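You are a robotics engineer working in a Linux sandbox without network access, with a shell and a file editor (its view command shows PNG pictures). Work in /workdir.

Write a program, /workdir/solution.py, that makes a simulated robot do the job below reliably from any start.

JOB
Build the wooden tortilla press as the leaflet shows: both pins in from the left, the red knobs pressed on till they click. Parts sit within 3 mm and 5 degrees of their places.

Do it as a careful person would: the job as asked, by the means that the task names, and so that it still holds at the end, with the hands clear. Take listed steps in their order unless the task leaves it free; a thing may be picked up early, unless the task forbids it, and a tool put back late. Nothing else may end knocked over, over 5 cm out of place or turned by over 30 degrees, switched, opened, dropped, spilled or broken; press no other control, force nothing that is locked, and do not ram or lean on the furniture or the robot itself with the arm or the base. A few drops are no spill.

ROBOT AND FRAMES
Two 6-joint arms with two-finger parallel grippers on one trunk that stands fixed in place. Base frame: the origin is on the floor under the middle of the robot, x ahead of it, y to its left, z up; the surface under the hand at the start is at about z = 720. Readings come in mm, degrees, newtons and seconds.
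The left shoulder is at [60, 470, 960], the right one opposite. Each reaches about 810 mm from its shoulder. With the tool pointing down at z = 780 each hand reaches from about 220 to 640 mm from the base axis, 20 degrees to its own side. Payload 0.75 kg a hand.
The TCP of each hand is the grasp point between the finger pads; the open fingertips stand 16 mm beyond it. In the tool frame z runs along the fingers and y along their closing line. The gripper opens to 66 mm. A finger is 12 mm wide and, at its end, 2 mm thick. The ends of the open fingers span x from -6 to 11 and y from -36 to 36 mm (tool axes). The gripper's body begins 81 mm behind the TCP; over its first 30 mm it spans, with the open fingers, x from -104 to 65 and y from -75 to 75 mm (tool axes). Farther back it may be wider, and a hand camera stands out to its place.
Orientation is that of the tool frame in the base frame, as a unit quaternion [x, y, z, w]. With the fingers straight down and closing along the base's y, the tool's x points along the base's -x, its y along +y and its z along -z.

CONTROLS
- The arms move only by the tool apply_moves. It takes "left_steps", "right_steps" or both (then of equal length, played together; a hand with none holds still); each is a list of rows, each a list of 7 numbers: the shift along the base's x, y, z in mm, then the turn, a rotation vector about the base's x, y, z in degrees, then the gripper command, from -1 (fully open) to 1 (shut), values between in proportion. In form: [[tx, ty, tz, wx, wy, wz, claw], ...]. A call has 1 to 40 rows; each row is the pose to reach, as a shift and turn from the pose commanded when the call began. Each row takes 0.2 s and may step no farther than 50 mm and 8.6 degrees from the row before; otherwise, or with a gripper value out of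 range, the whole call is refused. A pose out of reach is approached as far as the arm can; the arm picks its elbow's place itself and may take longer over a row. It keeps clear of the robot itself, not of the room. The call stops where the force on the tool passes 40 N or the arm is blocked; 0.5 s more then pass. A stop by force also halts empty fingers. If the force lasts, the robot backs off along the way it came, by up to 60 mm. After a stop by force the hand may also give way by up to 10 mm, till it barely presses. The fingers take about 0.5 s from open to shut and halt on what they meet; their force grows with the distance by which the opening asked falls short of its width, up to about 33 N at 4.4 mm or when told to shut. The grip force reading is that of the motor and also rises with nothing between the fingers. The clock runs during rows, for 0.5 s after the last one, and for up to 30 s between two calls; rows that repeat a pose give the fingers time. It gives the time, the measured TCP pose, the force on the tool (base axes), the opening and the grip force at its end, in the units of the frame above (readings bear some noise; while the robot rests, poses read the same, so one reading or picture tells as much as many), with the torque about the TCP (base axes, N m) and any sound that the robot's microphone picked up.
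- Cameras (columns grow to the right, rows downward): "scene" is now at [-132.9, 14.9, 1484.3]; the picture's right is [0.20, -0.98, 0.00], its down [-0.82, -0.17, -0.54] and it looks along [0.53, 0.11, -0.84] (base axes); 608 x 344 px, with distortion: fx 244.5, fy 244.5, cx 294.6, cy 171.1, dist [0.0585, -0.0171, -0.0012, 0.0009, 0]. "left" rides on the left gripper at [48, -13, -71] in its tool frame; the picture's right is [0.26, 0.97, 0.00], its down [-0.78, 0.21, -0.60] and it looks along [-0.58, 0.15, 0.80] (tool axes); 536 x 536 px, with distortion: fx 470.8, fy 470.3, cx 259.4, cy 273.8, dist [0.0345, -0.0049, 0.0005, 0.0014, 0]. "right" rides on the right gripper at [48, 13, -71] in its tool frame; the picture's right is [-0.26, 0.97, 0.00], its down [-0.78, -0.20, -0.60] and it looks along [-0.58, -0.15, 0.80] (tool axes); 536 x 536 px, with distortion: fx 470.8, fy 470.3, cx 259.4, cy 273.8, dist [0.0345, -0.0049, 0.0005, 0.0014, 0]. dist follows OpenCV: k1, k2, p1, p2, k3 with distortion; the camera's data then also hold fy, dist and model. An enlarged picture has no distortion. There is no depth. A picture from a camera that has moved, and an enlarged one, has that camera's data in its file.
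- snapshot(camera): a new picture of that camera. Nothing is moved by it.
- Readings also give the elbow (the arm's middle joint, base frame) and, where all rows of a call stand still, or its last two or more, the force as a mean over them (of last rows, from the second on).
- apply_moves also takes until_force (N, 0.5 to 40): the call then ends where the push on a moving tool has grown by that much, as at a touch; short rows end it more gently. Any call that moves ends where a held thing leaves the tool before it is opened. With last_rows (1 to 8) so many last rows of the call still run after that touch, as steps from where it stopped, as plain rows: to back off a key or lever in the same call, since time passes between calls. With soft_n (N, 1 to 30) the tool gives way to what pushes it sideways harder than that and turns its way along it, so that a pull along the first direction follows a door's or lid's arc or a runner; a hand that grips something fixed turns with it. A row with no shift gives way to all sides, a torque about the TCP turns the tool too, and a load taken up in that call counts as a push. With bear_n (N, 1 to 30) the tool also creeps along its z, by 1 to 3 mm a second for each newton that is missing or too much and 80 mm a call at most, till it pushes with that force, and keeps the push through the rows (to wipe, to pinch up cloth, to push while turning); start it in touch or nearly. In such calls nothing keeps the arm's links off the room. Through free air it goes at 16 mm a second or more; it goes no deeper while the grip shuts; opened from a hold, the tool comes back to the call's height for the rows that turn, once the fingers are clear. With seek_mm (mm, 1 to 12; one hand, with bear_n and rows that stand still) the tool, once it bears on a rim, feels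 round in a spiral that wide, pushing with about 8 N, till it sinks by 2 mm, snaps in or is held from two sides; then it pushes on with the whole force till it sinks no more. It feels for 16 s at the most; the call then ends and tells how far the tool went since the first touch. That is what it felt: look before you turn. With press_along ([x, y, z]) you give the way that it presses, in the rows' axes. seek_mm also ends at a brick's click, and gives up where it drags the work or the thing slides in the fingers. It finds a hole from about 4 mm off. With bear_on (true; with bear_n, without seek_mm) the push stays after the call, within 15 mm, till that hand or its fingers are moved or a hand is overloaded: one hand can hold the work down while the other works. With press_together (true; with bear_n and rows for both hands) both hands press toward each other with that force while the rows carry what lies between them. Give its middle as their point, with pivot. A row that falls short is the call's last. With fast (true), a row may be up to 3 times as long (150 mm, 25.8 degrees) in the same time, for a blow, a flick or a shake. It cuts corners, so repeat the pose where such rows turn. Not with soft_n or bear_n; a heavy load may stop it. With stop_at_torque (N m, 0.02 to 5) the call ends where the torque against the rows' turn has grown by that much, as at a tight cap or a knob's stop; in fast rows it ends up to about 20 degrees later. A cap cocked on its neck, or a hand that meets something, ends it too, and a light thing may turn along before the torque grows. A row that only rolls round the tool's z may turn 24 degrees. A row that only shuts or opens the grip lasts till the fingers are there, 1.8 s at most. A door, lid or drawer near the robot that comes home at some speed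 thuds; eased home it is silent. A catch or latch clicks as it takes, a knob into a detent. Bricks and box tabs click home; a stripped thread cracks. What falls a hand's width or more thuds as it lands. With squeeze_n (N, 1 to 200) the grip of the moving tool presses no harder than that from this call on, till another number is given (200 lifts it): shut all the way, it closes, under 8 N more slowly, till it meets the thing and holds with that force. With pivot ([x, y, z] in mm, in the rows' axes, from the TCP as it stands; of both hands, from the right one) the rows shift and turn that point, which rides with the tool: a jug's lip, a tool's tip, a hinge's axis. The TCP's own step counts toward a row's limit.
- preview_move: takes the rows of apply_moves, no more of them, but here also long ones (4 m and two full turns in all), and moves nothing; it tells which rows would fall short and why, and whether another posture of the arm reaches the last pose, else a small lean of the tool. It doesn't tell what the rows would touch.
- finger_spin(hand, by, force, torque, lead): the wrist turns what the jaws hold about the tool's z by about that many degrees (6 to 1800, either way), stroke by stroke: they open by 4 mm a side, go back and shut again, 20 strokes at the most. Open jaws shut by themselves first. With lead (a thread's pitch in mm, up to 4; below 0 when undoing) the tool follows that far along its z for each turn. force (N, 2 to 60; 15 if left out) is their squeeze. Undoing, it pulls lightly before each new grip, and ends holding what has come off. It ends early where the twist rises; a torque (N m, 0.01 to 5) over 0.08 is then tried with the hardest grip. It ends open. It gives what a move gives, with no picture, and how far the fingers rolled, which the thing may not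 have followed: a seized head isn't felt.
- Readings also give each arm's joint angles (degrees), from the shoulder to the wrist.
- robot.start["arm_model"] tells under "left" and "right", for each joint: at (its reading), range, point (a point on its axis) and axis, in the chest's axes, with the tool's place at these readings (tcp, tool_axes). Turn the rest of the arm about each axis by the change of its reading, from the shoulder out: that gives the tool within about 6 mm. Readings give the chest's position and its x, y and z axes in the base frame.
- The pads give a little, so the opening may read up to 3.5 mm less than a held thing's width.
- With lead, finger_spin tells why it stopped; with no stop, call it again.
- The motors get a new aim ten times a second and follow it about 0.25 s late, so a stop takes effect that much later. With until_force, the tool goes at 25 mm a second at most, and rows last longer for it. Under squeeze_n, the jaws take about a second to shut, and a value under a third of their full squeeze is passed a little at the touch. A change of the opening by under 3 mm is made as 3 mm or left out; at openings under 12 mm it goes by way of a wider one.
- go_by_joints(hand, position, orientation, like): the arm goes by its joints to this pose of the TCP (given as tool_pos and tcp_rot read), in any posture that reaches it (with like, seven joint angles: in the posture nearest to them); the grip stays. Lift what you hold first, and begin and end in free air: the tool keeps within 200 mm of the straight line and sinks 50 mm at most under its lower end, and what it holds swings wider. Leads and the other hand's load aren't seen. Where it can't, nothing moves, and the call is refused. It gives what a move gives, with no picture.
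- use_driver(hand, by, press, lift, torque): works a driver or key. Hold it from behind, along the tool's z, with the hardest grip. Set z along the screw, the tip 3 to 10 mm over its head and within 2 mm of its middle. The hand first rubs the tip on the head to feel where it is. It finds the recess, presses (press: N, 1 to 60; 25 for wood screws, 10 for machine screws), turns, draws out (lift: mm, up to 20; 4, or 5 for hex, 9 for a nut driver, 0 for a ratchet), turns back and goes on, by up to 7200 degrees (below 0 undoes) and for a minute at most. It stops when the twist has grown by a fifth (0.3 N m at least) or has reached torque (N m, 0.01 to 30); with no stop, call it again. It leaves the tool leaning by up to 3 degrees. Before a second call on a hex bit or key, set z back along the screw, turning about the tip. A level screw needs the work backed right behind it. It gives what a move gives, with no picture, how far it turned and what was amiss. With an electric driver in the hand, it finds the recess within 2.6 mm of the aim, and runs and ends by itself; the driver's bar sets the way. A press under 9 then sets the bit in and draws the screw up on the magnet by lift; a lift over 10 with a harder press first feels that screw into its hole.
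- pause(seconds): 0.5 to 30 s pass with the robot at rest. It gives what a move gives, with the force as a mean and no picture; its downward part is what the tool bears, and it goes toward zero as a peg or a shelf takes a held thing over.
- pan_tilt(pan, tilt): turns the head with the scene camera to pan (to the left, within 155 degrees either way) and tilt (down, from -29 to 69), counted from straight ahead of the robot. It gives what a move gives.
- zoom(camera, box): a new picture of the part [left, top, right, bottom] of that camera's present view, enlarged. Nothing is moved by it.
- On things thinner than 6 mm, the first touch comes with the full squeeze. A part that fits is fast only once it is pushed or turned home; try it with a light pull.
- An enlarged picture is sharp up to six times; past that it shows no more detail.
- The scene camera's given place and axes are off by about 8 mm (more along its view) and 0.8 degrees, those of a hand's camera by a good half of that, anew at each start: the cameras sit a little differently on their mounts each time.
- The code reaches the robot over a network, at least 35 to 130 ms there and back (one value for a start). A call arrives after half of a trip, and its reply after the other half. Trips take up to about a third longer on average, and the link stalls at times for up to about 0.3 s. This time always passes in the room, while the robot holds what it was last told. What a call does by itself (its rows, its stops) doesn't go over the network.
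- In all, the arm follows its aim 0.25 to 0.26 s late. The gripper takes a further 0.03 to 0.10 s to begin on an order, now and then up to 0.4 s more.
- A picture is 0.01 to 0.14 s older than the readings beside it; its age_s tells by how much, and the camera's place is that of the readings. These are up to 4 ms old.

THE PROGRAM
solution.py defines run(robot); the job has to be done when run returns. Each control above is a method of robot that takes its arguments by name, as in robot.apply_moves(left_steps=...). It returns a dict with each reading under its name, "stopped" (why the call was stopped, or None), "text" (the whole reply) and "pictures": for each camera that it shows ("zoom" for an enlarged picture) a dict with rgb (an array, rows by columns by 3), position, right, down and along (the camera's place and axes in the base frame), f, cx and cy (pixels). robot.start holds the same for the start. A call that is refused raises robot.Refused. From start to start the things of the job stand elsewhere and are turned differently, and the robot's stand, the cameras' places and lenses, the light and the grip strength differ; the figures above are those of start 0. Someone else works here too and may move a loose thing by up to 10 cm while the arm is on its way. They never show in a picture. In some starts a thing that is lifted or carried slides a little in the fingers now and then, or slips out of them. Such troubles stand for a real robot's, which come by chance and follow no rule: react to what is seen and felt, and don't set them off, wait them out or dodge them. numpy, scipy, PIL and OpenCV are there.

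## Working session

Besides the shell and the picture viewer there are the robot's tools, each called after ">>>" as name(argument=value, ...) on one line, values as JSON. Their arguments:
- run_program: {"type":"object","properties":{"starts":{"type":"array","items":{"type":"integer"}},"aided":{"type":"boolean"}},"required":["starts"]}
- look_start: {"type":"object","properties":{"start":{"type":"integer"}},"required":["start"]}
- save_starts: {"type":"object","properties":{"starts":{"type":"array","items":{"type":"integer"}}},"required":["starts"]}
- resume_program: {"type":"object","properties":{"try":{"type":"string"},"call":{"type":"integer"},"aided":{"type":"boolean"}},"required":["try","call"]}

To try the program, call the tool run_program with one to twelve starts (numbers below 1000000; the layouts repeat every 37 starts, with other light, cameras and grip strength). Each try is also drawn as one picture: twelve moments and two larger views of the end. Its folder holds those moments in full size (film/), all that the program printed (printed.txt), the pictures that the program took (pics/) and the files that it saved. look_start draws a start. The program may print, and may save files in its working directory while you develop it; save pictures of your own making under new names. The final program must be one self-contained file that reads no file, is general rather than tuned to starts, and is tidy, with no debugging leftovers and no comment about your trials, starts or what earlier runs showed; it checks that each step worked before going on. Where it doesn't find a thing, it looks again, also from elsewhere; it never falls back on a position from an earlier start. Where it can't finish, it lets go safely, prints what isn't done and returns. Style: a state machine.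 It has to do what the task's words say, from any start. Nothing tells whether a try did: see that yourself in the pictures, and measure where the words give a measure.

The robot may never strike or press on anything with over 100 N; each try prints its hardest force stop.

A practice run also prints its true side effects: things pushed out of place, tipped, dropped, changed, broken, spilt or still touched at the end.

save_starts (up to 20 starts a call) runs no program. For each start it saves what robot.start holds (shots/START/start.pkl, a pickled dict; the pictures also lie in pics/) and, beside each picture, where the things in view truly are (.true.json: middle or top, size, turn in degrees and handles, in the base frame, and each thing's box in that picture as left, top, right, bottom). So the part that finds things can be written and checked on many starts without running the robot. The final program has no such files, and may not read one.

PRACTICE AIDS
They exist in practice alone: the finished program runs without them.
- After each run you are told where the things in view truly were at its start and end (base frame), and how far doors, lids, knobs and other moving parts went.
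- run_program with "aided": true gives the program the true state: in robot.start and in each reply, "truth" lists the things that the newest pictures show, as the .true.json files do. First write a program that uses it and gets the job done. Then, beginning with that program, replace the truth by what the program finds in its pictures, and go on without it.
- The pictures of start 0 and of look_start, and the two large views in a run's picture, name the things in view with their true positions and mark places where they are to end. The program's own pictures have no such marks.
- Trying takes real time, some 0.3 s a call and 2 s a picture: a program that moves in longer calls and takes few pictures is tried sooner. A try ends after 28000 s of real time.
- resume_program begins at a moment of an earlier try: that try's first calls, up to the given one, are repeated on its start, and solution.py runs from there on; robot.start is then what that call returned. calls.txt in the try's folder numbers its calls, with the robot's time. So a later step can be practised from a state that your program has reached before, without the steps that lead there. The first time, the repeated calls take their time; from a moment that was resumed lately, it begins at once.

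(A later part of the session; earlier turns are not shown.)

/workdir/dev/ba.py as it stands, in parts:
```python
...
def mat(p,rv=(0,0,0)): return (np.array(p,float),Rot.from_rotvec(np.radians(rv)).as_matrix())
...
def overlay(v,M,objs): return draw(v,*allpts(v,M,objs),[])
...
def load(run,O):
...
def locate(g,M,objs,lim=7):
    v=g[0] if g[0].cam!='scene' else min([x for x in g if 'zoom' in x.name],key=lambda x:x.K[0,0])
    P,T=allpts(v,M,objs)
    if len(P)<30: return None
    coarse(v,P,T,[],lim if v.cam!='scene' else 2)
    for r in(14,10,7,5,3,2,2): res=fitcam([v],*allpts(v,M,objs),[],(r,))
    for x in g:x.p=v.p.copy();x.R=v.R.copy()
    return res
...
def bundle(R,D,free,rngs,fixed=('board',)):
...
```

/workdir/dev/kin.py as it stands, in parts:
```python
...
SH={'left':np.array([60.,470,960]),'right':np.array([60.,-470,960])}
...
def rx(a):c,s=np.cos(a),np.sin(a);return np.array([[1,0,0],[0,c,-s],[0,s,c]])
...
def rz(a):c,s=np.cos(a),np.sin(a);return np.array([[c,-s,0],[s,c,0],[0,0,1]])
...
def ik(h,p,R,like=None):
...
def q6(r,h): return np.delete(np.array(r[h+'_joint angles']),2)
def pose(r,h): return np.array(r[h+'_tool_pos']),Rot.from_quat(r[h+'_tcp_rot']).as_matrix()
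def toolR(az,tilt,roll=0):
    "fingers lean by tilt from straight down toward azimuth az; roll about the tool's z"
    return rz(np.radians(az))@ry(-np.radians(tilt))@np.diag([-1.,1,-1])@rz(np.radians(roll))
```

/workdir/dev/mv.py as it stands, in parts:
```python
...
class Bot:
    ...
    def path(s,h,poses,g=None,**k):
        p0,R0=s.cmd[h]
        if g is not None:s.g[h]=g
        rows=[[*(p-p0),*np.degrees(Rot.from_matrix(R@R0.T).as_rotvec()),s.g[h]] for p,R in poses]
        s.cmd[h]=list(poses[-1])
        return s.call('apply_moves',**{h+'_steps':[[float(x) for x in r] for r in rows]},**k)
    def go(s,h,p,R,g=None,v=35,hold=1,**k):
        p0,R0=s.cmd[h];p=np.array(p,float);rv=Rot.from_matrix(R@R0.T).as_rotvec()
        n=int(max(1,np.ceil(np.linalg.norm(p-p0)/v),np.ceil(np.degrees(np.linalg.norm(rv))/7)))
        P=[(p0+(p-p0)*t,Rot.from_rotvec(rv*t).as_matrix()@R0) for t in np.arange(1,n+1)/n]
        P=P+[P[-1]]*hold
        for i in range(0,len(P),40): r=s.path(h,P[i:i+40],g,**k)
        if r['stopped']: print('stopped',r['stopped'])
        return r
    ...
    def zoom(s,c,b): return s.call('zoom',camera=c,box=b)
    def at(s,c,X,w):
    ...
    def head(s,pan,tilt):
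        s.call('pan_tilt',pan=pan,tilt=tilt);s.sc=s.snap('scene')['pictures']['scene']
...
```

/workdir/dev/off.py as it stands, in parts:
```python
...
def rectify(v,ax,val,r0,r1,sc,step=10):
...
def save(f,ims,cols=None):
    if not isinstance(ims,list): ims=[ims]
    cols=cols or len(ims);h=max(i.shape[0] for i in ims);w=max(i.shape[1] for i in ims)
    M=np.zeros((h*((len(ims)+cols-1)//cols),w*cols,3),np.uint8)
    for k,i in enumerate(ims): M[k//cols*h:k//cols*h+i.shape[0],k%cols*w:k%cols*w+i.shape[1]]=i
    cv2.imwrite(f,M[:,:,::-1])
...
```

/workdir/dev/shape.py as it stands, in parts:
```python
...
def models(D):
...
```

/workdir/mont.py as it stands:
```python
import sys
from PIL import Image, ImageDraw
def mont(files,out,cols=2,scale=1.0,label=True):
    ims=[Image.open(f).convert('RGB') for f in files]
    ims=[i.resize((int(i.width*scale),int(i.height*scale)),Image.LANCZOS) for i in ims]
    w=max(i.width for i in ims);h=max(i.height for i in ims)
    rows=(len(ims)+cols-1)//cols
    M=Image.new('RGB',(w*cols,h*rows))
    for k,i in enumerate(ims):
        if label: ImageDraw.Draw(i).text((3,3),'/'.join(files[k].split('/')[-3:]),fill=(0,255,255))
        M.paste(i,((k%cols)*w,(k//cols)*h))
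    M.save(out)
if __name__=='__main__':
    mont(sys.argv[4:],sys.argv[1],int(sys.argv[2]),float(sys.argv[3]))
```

View /workdir/m.png

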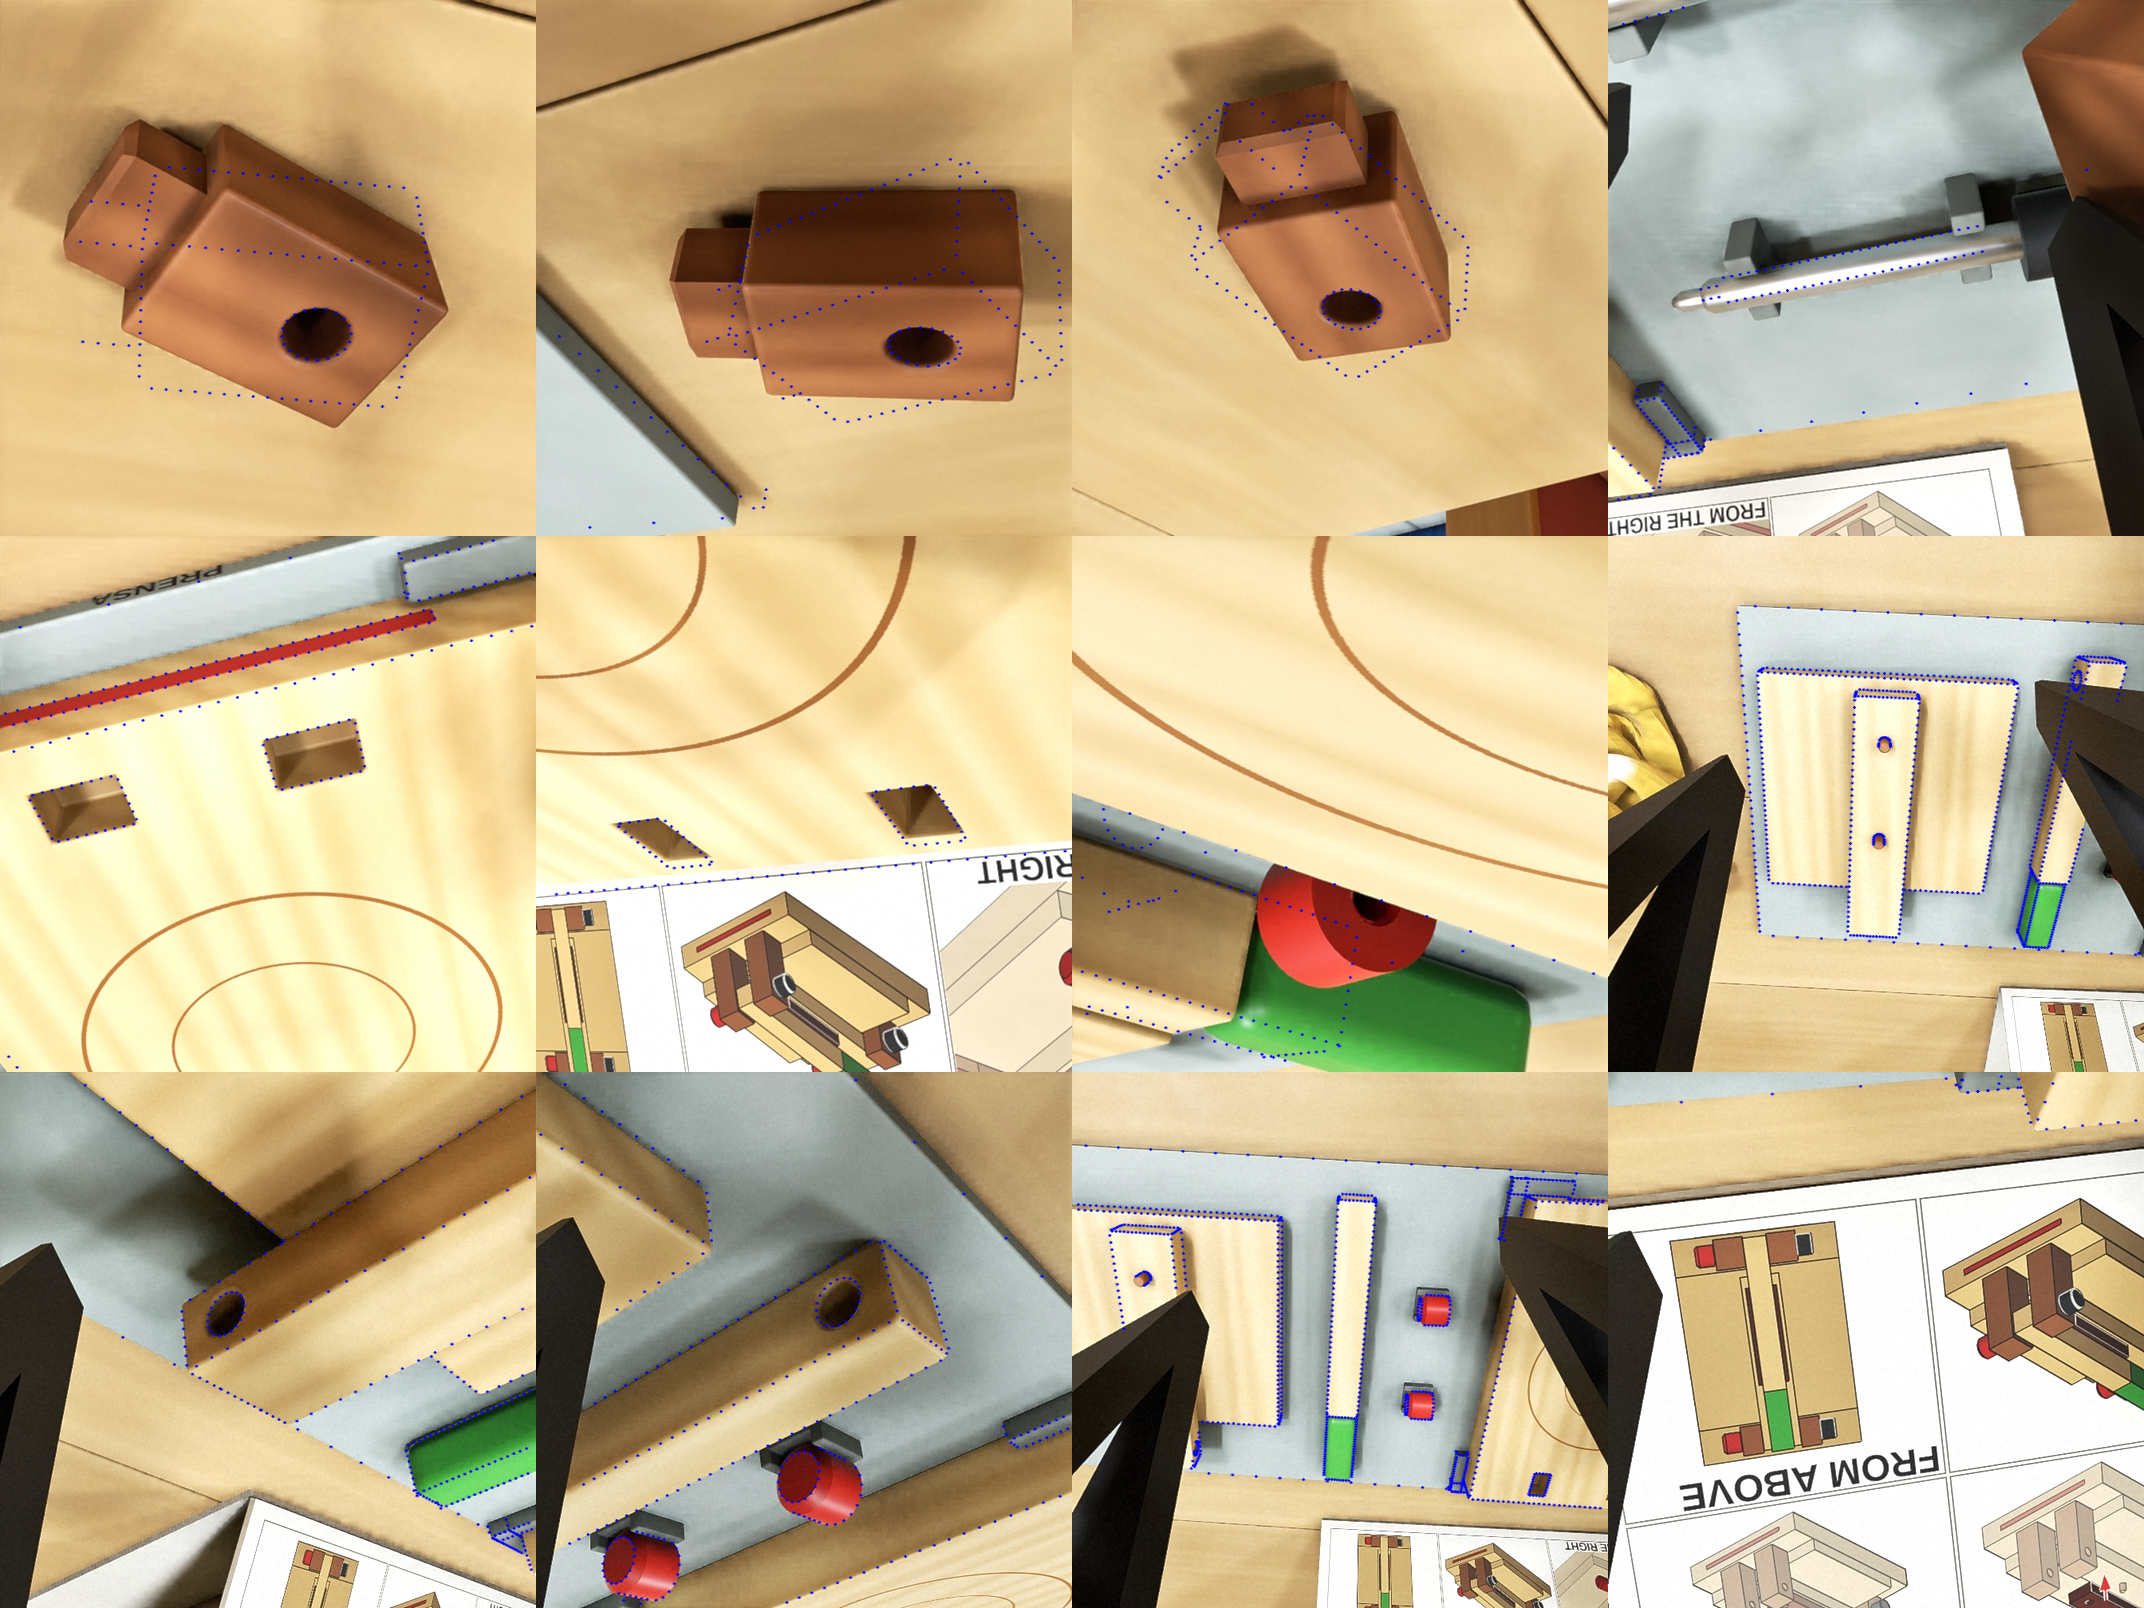

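```bash
cd /workdir; cat > t3.py <<'E'
import sys;sys.path.insert(0,'dev')
from ba import *
import pickle
R,D=pickle.load(open('R2.pkl','rb'));D.update(hl=14,hr=11,sr=5,tr=3,bh=44,bhz=28,tx=11,ty=6,lz=18,rz=38);M=S.models(D)
for r,(run,O,objs,G) in enumerate(R):
    objs['base']=('base',mat([0,0,0]));objs.pop('pin0');objs.pop('pin1')
    G[:]=[g for g in G if not (os.path.basename(g[0].name)[:3] in [('013','015','017'),('025','032','035','054')][r])]
run,O,objs,G=R[1]
objs['b0']=('block',(np.array([54-15*.225,493-15*.974,731]),rz(np.radians(-13))@rx(-np.pi/2)))
v0=[g[0] for g in G if '029' in g[0].name][0];dR=v0.R0.T@v0.R;dp=v0.R0.T@(v0.p-v0.p0)
for g in G:
    v=g[0]
    if os.path.basename(v.name)[:3] in('013','017','020'):
        v.R=v.R0@dR;v.p=v.p0+v.R0@dp;print(v.name,locate(g,M,objs,4),v.p-v.p0,np.degrees(Rot.from_matrix(v.R@v.R0.T).as_rotvec()))
free='rb bh bhz bhr tx ty tl ph phz phr lx0 lx1 lz rx0 rz rw lhx lhz lhr pg0 pg1 pgr rl vx vhx vhr gw rv bx bhr2 rr kr kc kcr st sz0 sz1 bz bx0 bx1 by0 by1 bxl byl'.split()
bundle(R,D,free,(8,6,6,4,4,3,3,2,2),fixed=('board','base'))
for run,O,objs,G in R:
    for k,(m,(p,Ro)) in objs.items():print(k,p,np.degrees(Rot.from_matrix(Ro).as_rotvec()),end=';')
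    print()
pickle.dump((R,D),open('R3.pkl','wb'));M=S.models(D)
run,O,objs,G=R[1]
v=R[0][3][1][0];v2=[g[0] for g in R[0][3] if '020' in g[0].name][0];print(v.name)
save('m.png',[overlay(g[-1],M,objs) for g in G if g[0].cam!='scene'][:3]+[rectify(v,2,745,(-60,-20),(120,250),4.1,5)],4)
# arm error model
for r,(run,O,objs,G) in enumerate(R):
  for h in SH:
    V=[g[0] for g in G if g[0].cam==h]
    for v in V: print(h,q6(v.d,h),'%.2f'%v.e,'tool-frame',pose(v.d,h)[1].T@(v.p-v.p0),pose(v.d,h)[1].T@np.degrees(Rot.from_matrix(v.R@v.R0.T).as_rotvec()))
E
time python3 t3.py
```

```text
runs/006_start12/pics/013_zoom.png (np.int64(133), 133, np.float64(0.11594895143780061)) [ 12.94 -13.89   1.07] [3.   3.09 6.4 ]
runs/006_start12/pics/017_zoom.png (np.int64(60), 62, np.float64(0.2637267904802859)) [15.35 17.37  1.23] [-4.71  5.97 -2.52]
runs/006_start12/pics/020_zoom.png (np.int64(133), 135, np.float64(0.12878050226276794)) [21.64 -8.77 -0.66] [3.34 1.72 6.96]
8 0.3527454733848572; 6 0.2917563170194626; 6 0.2901146709918976; 4 0.24774351716041565; 4 0.24412424117326736; 3 0.21918608248233795; 3 0.21624155342578888; 2 0.1812874674797058; 2 0.17541497945785522; 
rb=1.22(0.03) bh=44.26(0.04) bhz=28.18(0.04) bhr=5.74(0.02) tx=11.00(0.02) ty=6.05(0.03) tl=13.76(0.04) ph=80.22(0.05) phz=64.90(0.08) phr=5.67(0.04) lx0=-97.49(0.06) lx1=66.60(0.04) lz=17.48(0.03) rx0=-89.33(0.06) rz=37.70(0.04) rw=20.08(0.02) lhx=84.13(0.07) lhz=28.25(0.07) lhr=5.45(0.03) pg0=-59.94(0.07) pg1=10.03(0.06) pgr=3.76(0.02) rl=1.72(0.04) vx=49.33(0.06) vhx=-100.95(0.06) vhr=6.12(0.04) gw=11.77(0.01) rv=1.88(0.03) bx=34.97(0.04) bhr2=4.58(0.03) rr=1.19(0.04) kr=10.72(0.02) kc=19.09(0.06) kcr=7.95(0.03) st=60.02(0.05) sz0=740.49(0.03) sz1=746.31(0.03) bz=736.83(0.02) bx0=120.93(0.03) bx1=130.75(0.02) by0=86.16(0.04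) by1=95.77(0.02) bxl=90.83(0.05) byl=56.10(0.04)
board [0. 0. 0.] [0. 0. 0.];base [0. 0. 0.] [0. 0. 0.];lid [   0.71 -330.32  729.09] [ 0.03 -0.29  0.06];lever [   1.01 -195.12  740.98] [-0.3  -0.01  0.01];knob0 [  40.47 -126.    742.8 ] [-0.01 -0.    0.04];knob1 [ -39.77 -125.98  743.16] [-0.07 -0.   -0.07];b0 [147.06 241.99 734.01] [-0.27 -0.17 83.86];b1 [ 34.06 295.31 743.01] [ 0.23 -0.17  0.34];p0 [-33.47 295.27 743.01] [ 0.05 -0.37  0.4 ];p1 [-92.59 254.21 743.02] [ -0.29  -0.12 159.8 ];bar [ 29.22 426.47 736.  ] [  0.6   -0.24 -14.58];
board [0. 0. 0.] [0. 0. 0.];base [0. 0. 0.] [0. 0. 0.];lid [   0.77 -330.33  729.03] [ 0.07 -0.25  0.07];lever [   1.04 -195.02  741.05] [ 0.12  0.04 -0.01];knob0 [  40.26 -126.04  743.25] [-0.04 -0.01  0.17];knob1 [ -39.83 -125.99  743.37] [ 0.06 -0.01  0.21];b0 [ 50.75 478.74 731.01] [-89.45  11.62 -11.72];b1 [ 34.51 295.39 743.01] [ 0.19 -0.1   0.34];p0 [-33.05 295.53 743.  ] [ 0.24 -0.43 -0.24];p1 [-99.45 295.41 742.99] [ 0.14 -0.14 -0.03];bar [-72.5  382.44 735.99] [ -0.32  -0.66 152.56];
runs/005_start1/pics/006_left.png
left [ 22.7   9.5 111.5  -4.5  51.   25.1] 0.16 tool-frame [ 3.28 -0.53 -7.83] [ 1.23 -0.17  2.56]
left [35.6 23.1 94.1 -7.8 49.6 30. ] 0.23 tool-frame [ 3.4  -0.88 -7.33] [ 1.1  -0.16  2.49]
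left [48.9 36.6 73.1 -6.8 56.9 26.9] 0.12 tool-frame [ 3.68 -1.32 -8.03] [ 1.18 -0.18  2.66]
left [ 46.5  43.3  71.2 -16.2  33.1  27. ] 0.12 tool-frame [ 2.56 -0.38 -8.34] [ 0.7  -0.31  2.24]
left [26.2 24.1 92.6 -2.2 44.8  7.2] 0.21 tool-frame [ 3.62 -0.38 -7.1 ] [ 0.99 -0.69  2.4 ]
left [ 8.2 35.2 83.1 -1.1 51.8  8.3] 0.08 tool-frame [ 3.42  0.71 -6.77] [ 1.27 -0.59  2.58]
left [ 12.4  -3.5 116.7  -1.8  57.5  13. ] 0.12 tool-frame [ 3.55 -0.16 -7.49] [ 1.35 -0.42  2.68]
right [ 21.4  10.5 107.2  -4.   52.5  23.5] 0.14 tool-frame [-0.96  1.38  4.79] [-0.24 -0.95 -1.57]
right [35.2 25.4 92.7 -8.1 48.8 29.9] 0.17 tool-frame [-0.93  2.36  4.07] [-0.45 -0.82 -1.55]
right [ 40.4  36.5  88.9 -15.   32.4  31.7] 0.18 tool-frame [-1.11  3.75  3.51] [-0.46 -0.78 -1.51]
right [ 37.1  42.   84.8 -35.   18.2  46.8] 0.37 tool-frame [-1.28  3.8   2.97] [-0.65 -0.72 -1.44]
right [51.3 40.6 73.2 -8.8 50.1 25.9] 0.16 tool-frame [-1.36  3.45  3.45] [-0.47 -0.89 -1.43]
right [ 44.5  44.6  77.3 -24.2  14.2  29.9] 0.15 tool-frame [-1.35  6.86  2.97] [-0.1  -0.83 -1.38]
right [  23.5   42.3   91.5   85.6   37.4 -115.4] 0.23 tool-frame [-1.45  2.02  4.29] [-0.05  0.03 -1.52]
right [ 14.8  34.   92.5  44.3  49.9 -93.1] 0.38 tool-frame [-1.    1.33  4.38] [ 0.09 -0.16 -1.51]
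right [ 32.5  53.7  45.5 -30.9  83.   96. ] 0.23 tool-frame [ 0.03 -0.09  4.55] [-1.02 -0.61 -1.32]
right [ -2.3  31.6  95.1  39.   46.6 -87.9] 0.23 tool-frame [-0.3   0.84  5.02] [ 0.37 -0.19 -1.68]
right [ 18.9  28.4 103.4 -24.   22.4  38.8] 0.10 tool-frame [-0.28  2.37  4.47] [-0.45 -1.05 -1.6 ]
right [ 12.8  -3.5 117.   -2.1  57.6  13.6] 0.15 tool-frame [-1.33  1.32  3.84] [-0.04 -0.85 -1.56]
left [ 3.5 36.5 87.2  0.7 56.3  3.1] 0.12 tool-frame [-11.99 -11.81  -0.17] [-3.45  2.75 -4.75]
left [ -7.9  31.6 102.4  19.   40.1 -62. ] 0.35 tool-frame [-0.84 25.2  -2.45] [7.74 1.64 1.35]
left [ 14.7  33.3  95.8 -18.3  43.3  66.8] 0.18 tool-frame [ -9.37 -15.99   4.06] [-4.83 -1.1  -3.92]
left [57.7 54.6 42.8  0.2 82.6 27.3] 0.25 tool-frame [ 0.27 -3.31  8.74] [-5.86 -1.88 -2.46]
right [14.9 11.2 92.4  0.3 86.6 -4.8] 0.15 tool-frame [ 1.35 -2.31 -5.64] [-0.67  1.15  2.29]
right [ -5.5  37.4  83.6  23.8  58.1 -88.1] 0.19 tool-frame [ 2.69 -1.36 -2.91] [-0.46 -0.5   2.67]
right [ 15.   17.8 125.5  34.2  31.8 -83.5] 0.37 tool-frame [ 1.92 -1.39 -3.58] [-0.53 -0.18  3.01]
right [32.1 19.9 79.4  2.8 90.2 12. ] 0.19 tool-frame [ 1.31 -2.48 -6.53] [-0.41  1.37  2.3 ]
real	0m23.972s
user	0m24.543s
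sys	0m0.409s
```

View /workdir/m.png

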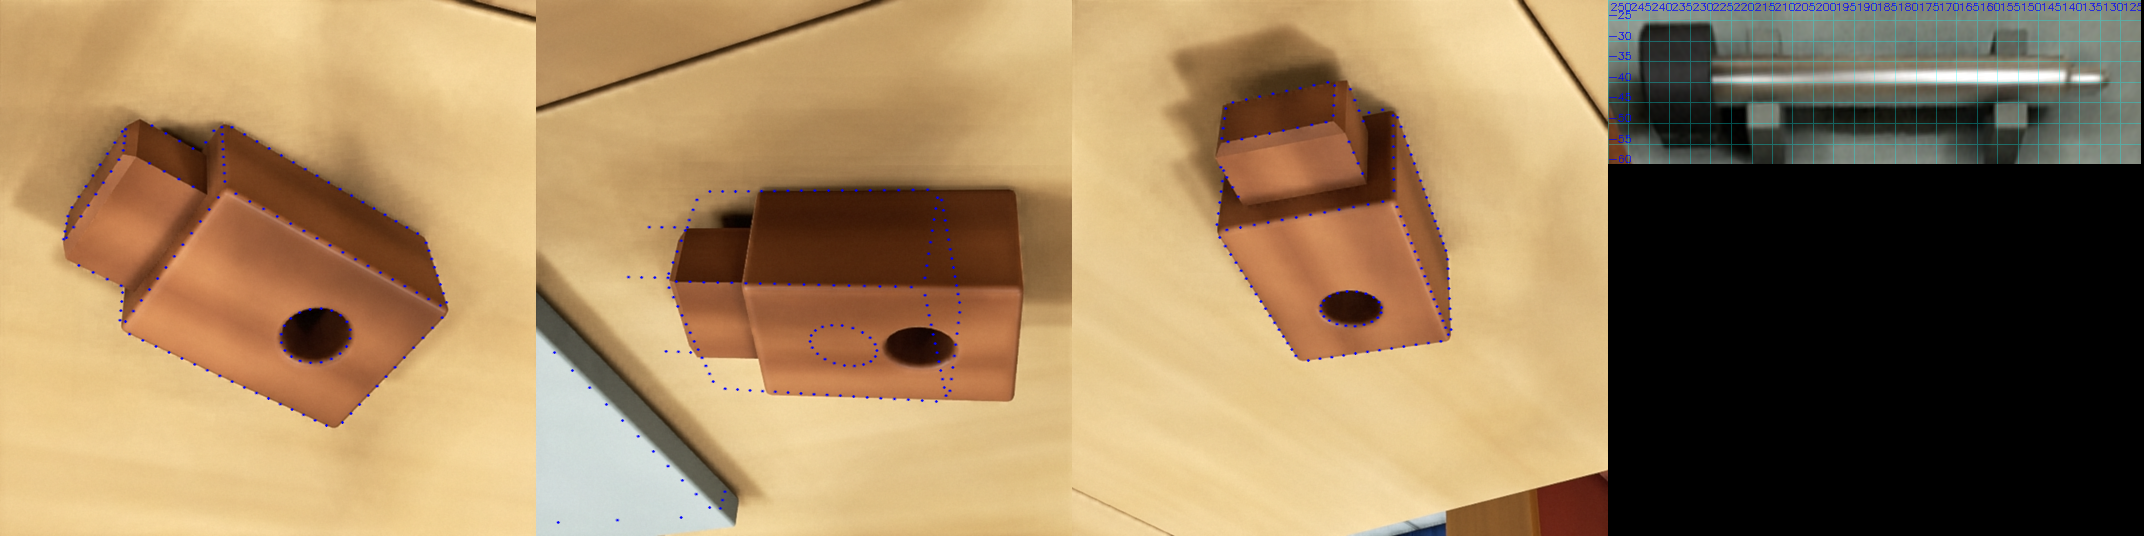

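```bash
cd /workdir/dev; cat > e4.py <<'E'
def run(robot):
    b=Bot(robot)
    for h in SH: b.cmd[h][1]=toolR(0,0)
    b.go('left',[350,450,980],toolR(0,0));b.go('right',[350,-450,980],toolR(0,0))
    b.head(0,55)
    b.at('scene',[585,10,740],300)
    # gripper seen from the head, side on and face on
    h='left';P=np.array([400,60,1000.])
    v=P+[0,60,0]-b.sc['position'];v/=np.linalg.norm(v)
    z=np.array([0,-1.,0]);z-=v*(z@v);z/=np.linalg.norm(z)
    x=np.cross(v,z)
    for X,Y,gs in((x,v,(-1,1)),(v,-x,(-1,0,1))):
        R=np.c_[X,Y,z]
        if R[2,0]>0: R=np.c_[-X,-Y,z]
        print(ik(h,P,R))
        b.go(h,P+[0,100,50],toolR(-90,80));b.go(h,P,R,hold=3)
        for g in gs:
            b.go(h,P,R,g=g,hold=4);b.at('scene',P-z*100,170);b.at('scene',P-z*40,100)
    b.go(h,[480,130,930],toolR(-30,10),g=-1,hold=3)
    for g in(-1,-.5,0,.3,.6,1): b.go(h,[480,130,930],toolR(-30,10),g=g,hold=4);b.zoom(h,[0,0,536,536])
    b.go('left',[350,450,980],toolR(0,0))
    h='right';R=toolR(20,25)
    b.go(h,[440,-20,850],R,g=1);b.go(h,[440,-20,757],R,hold=3);b.at('scene',[470,0,750],100)
    for i in range(12):
        r=b.go(h,[445+5*i,-20,757],R,hold=1);print(r['right_tool_pos'],r['right_contact_force'])
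        if r['stopped']:break
    b.at('scene',[585,10,740],300);b.at('scene',[470,0,750],100)
    b.path(h,[(b.cmd[h][0]+[-30,0,20],R)])
E
cat kin.py mv.py e4.py > ../solution.py
```

```text
(no output)
```

>>> run_program(starts=[1])

```text
start 1: the program ran to its end; ended at 59 s after 52 calls; force stops 1, the hardest at 40 N; side effects: none; picture: runs/008_start1/film.png
truly, at the start (base frame, mm): hinge block middle [732.0, 252.0, 749.0], turned -5.0 degrees; hinge block middle [619.0, 305.0, 758.0], turned -90.0 degrees; lever post middle [551.0, 305.0, 776.0], turned -90.0 degrees; lever post middle [492.0, 264.0, 776.0], turned 70.0 degrees; press lid middle [586.0, -320.0, 753.0], turned -90.0 degrees; pressure bar middle [614.0, 436.0, 736.0], turned -104.0 degrees; press lever middle [586.0, -185.0, 741.0], turned -90.0 degrees; steel pin middle [625.0, 194.0, 745.0], turned -2.0 degrees; steel pin middle [545.0, 194.0, 745.0], turned -2.0 degrees; red knob middle [625.0, -125.0, 743.0], turned -94.0 degrees; red knob middle [545.0, -125.0, 743.0], turned -93.0 degrees; press base middle [585.0, 10.0, 743.0], turned -90.0 degrees; tortilla press board middle [585.0, 10.0, 733.0], turned -90.0 degrees
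truly, at the end (base frame, mm): hinge block middle [732.0, 252.0, 749.0], turned -5.0 degrees; hinge block middle [619.0, 305.0, 758.0], turned -90.0 degrees; lever post middle [551.0, 305.0, 776.0], turned -90.0 degrees; lever post middle [492.0, 264.0, 776.0], turned 70.0 degrees; press lid middle [586.0, -320.0, 753.0], turned -90.0 degrees; pressure bar middle [614.0, 436.0, 736.0], turned -104.0 degrees; press lever middle [586.0, -185.0, 741.0], turned -90.0 degrees; steel pin middle [625.0, 194.0, 745.0], turned 0.0 degrees; steel pin middle [545.0, 194.0, 745.0], turned 0.0 degrees; red knob middle [625.0, -125.0, 743.0], turned -90.0 degrees; press base middle [586.0, 10.0, 743.0], turned -90.0 degrees; tortilla press board middle [585.0, 10.0, 733.0], turned -90.0 degrees; tortilla press leaflet middle [855.0, -12.0, 853.0], turned -95.0 degrees
[ 34.0002212   19.73332676 112.07844143 115.11234477  55.92532847
 -94.97265925]
[ 34.0002212   19.73332676 112.07844143 115.11234477  55.92532847
 175.02734075]
[440.5, -22.2, 757.1] [-11.6, -16.7, 5.6]
[445.6, -22.5, 756.9] [-13.6, -16.7, 4.6]
[450.4, -23.1, 756.9] [-13.2, -16.5, 5.5]
[454.9, -23.0, 757.2] [-14.0, -17.8, 4.9]
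[457.8, -22.3, 755.7] [-15.4, -17.6, 5.4]
[458.8, -20.7, 754.1] [-18.1, -18.2, 5.4]
[458.9, -17.2, 754.4] [-23.7, -19.9, 6.5]
stopped stopped in row 2 (right hand): the force on the tool passed its limit at 40 N (the readings are from after the stop); the commanded pose is now the measured one
[458.0, -14.9, 754.0] [5.5, 8.8, -1.2]
```

```bash
cd /workdir; F=($(ls runs/008_start1/pics/*.png | tail -n +4)); echo ${#F[@]}; python3 mont.py m.png 3 1 ${F[@]:0:1} ${F[@]:2:2} ${F[@]:5:7} ${F[@]:18:1} ${F[@]:20:1} 
```

```text
21
```

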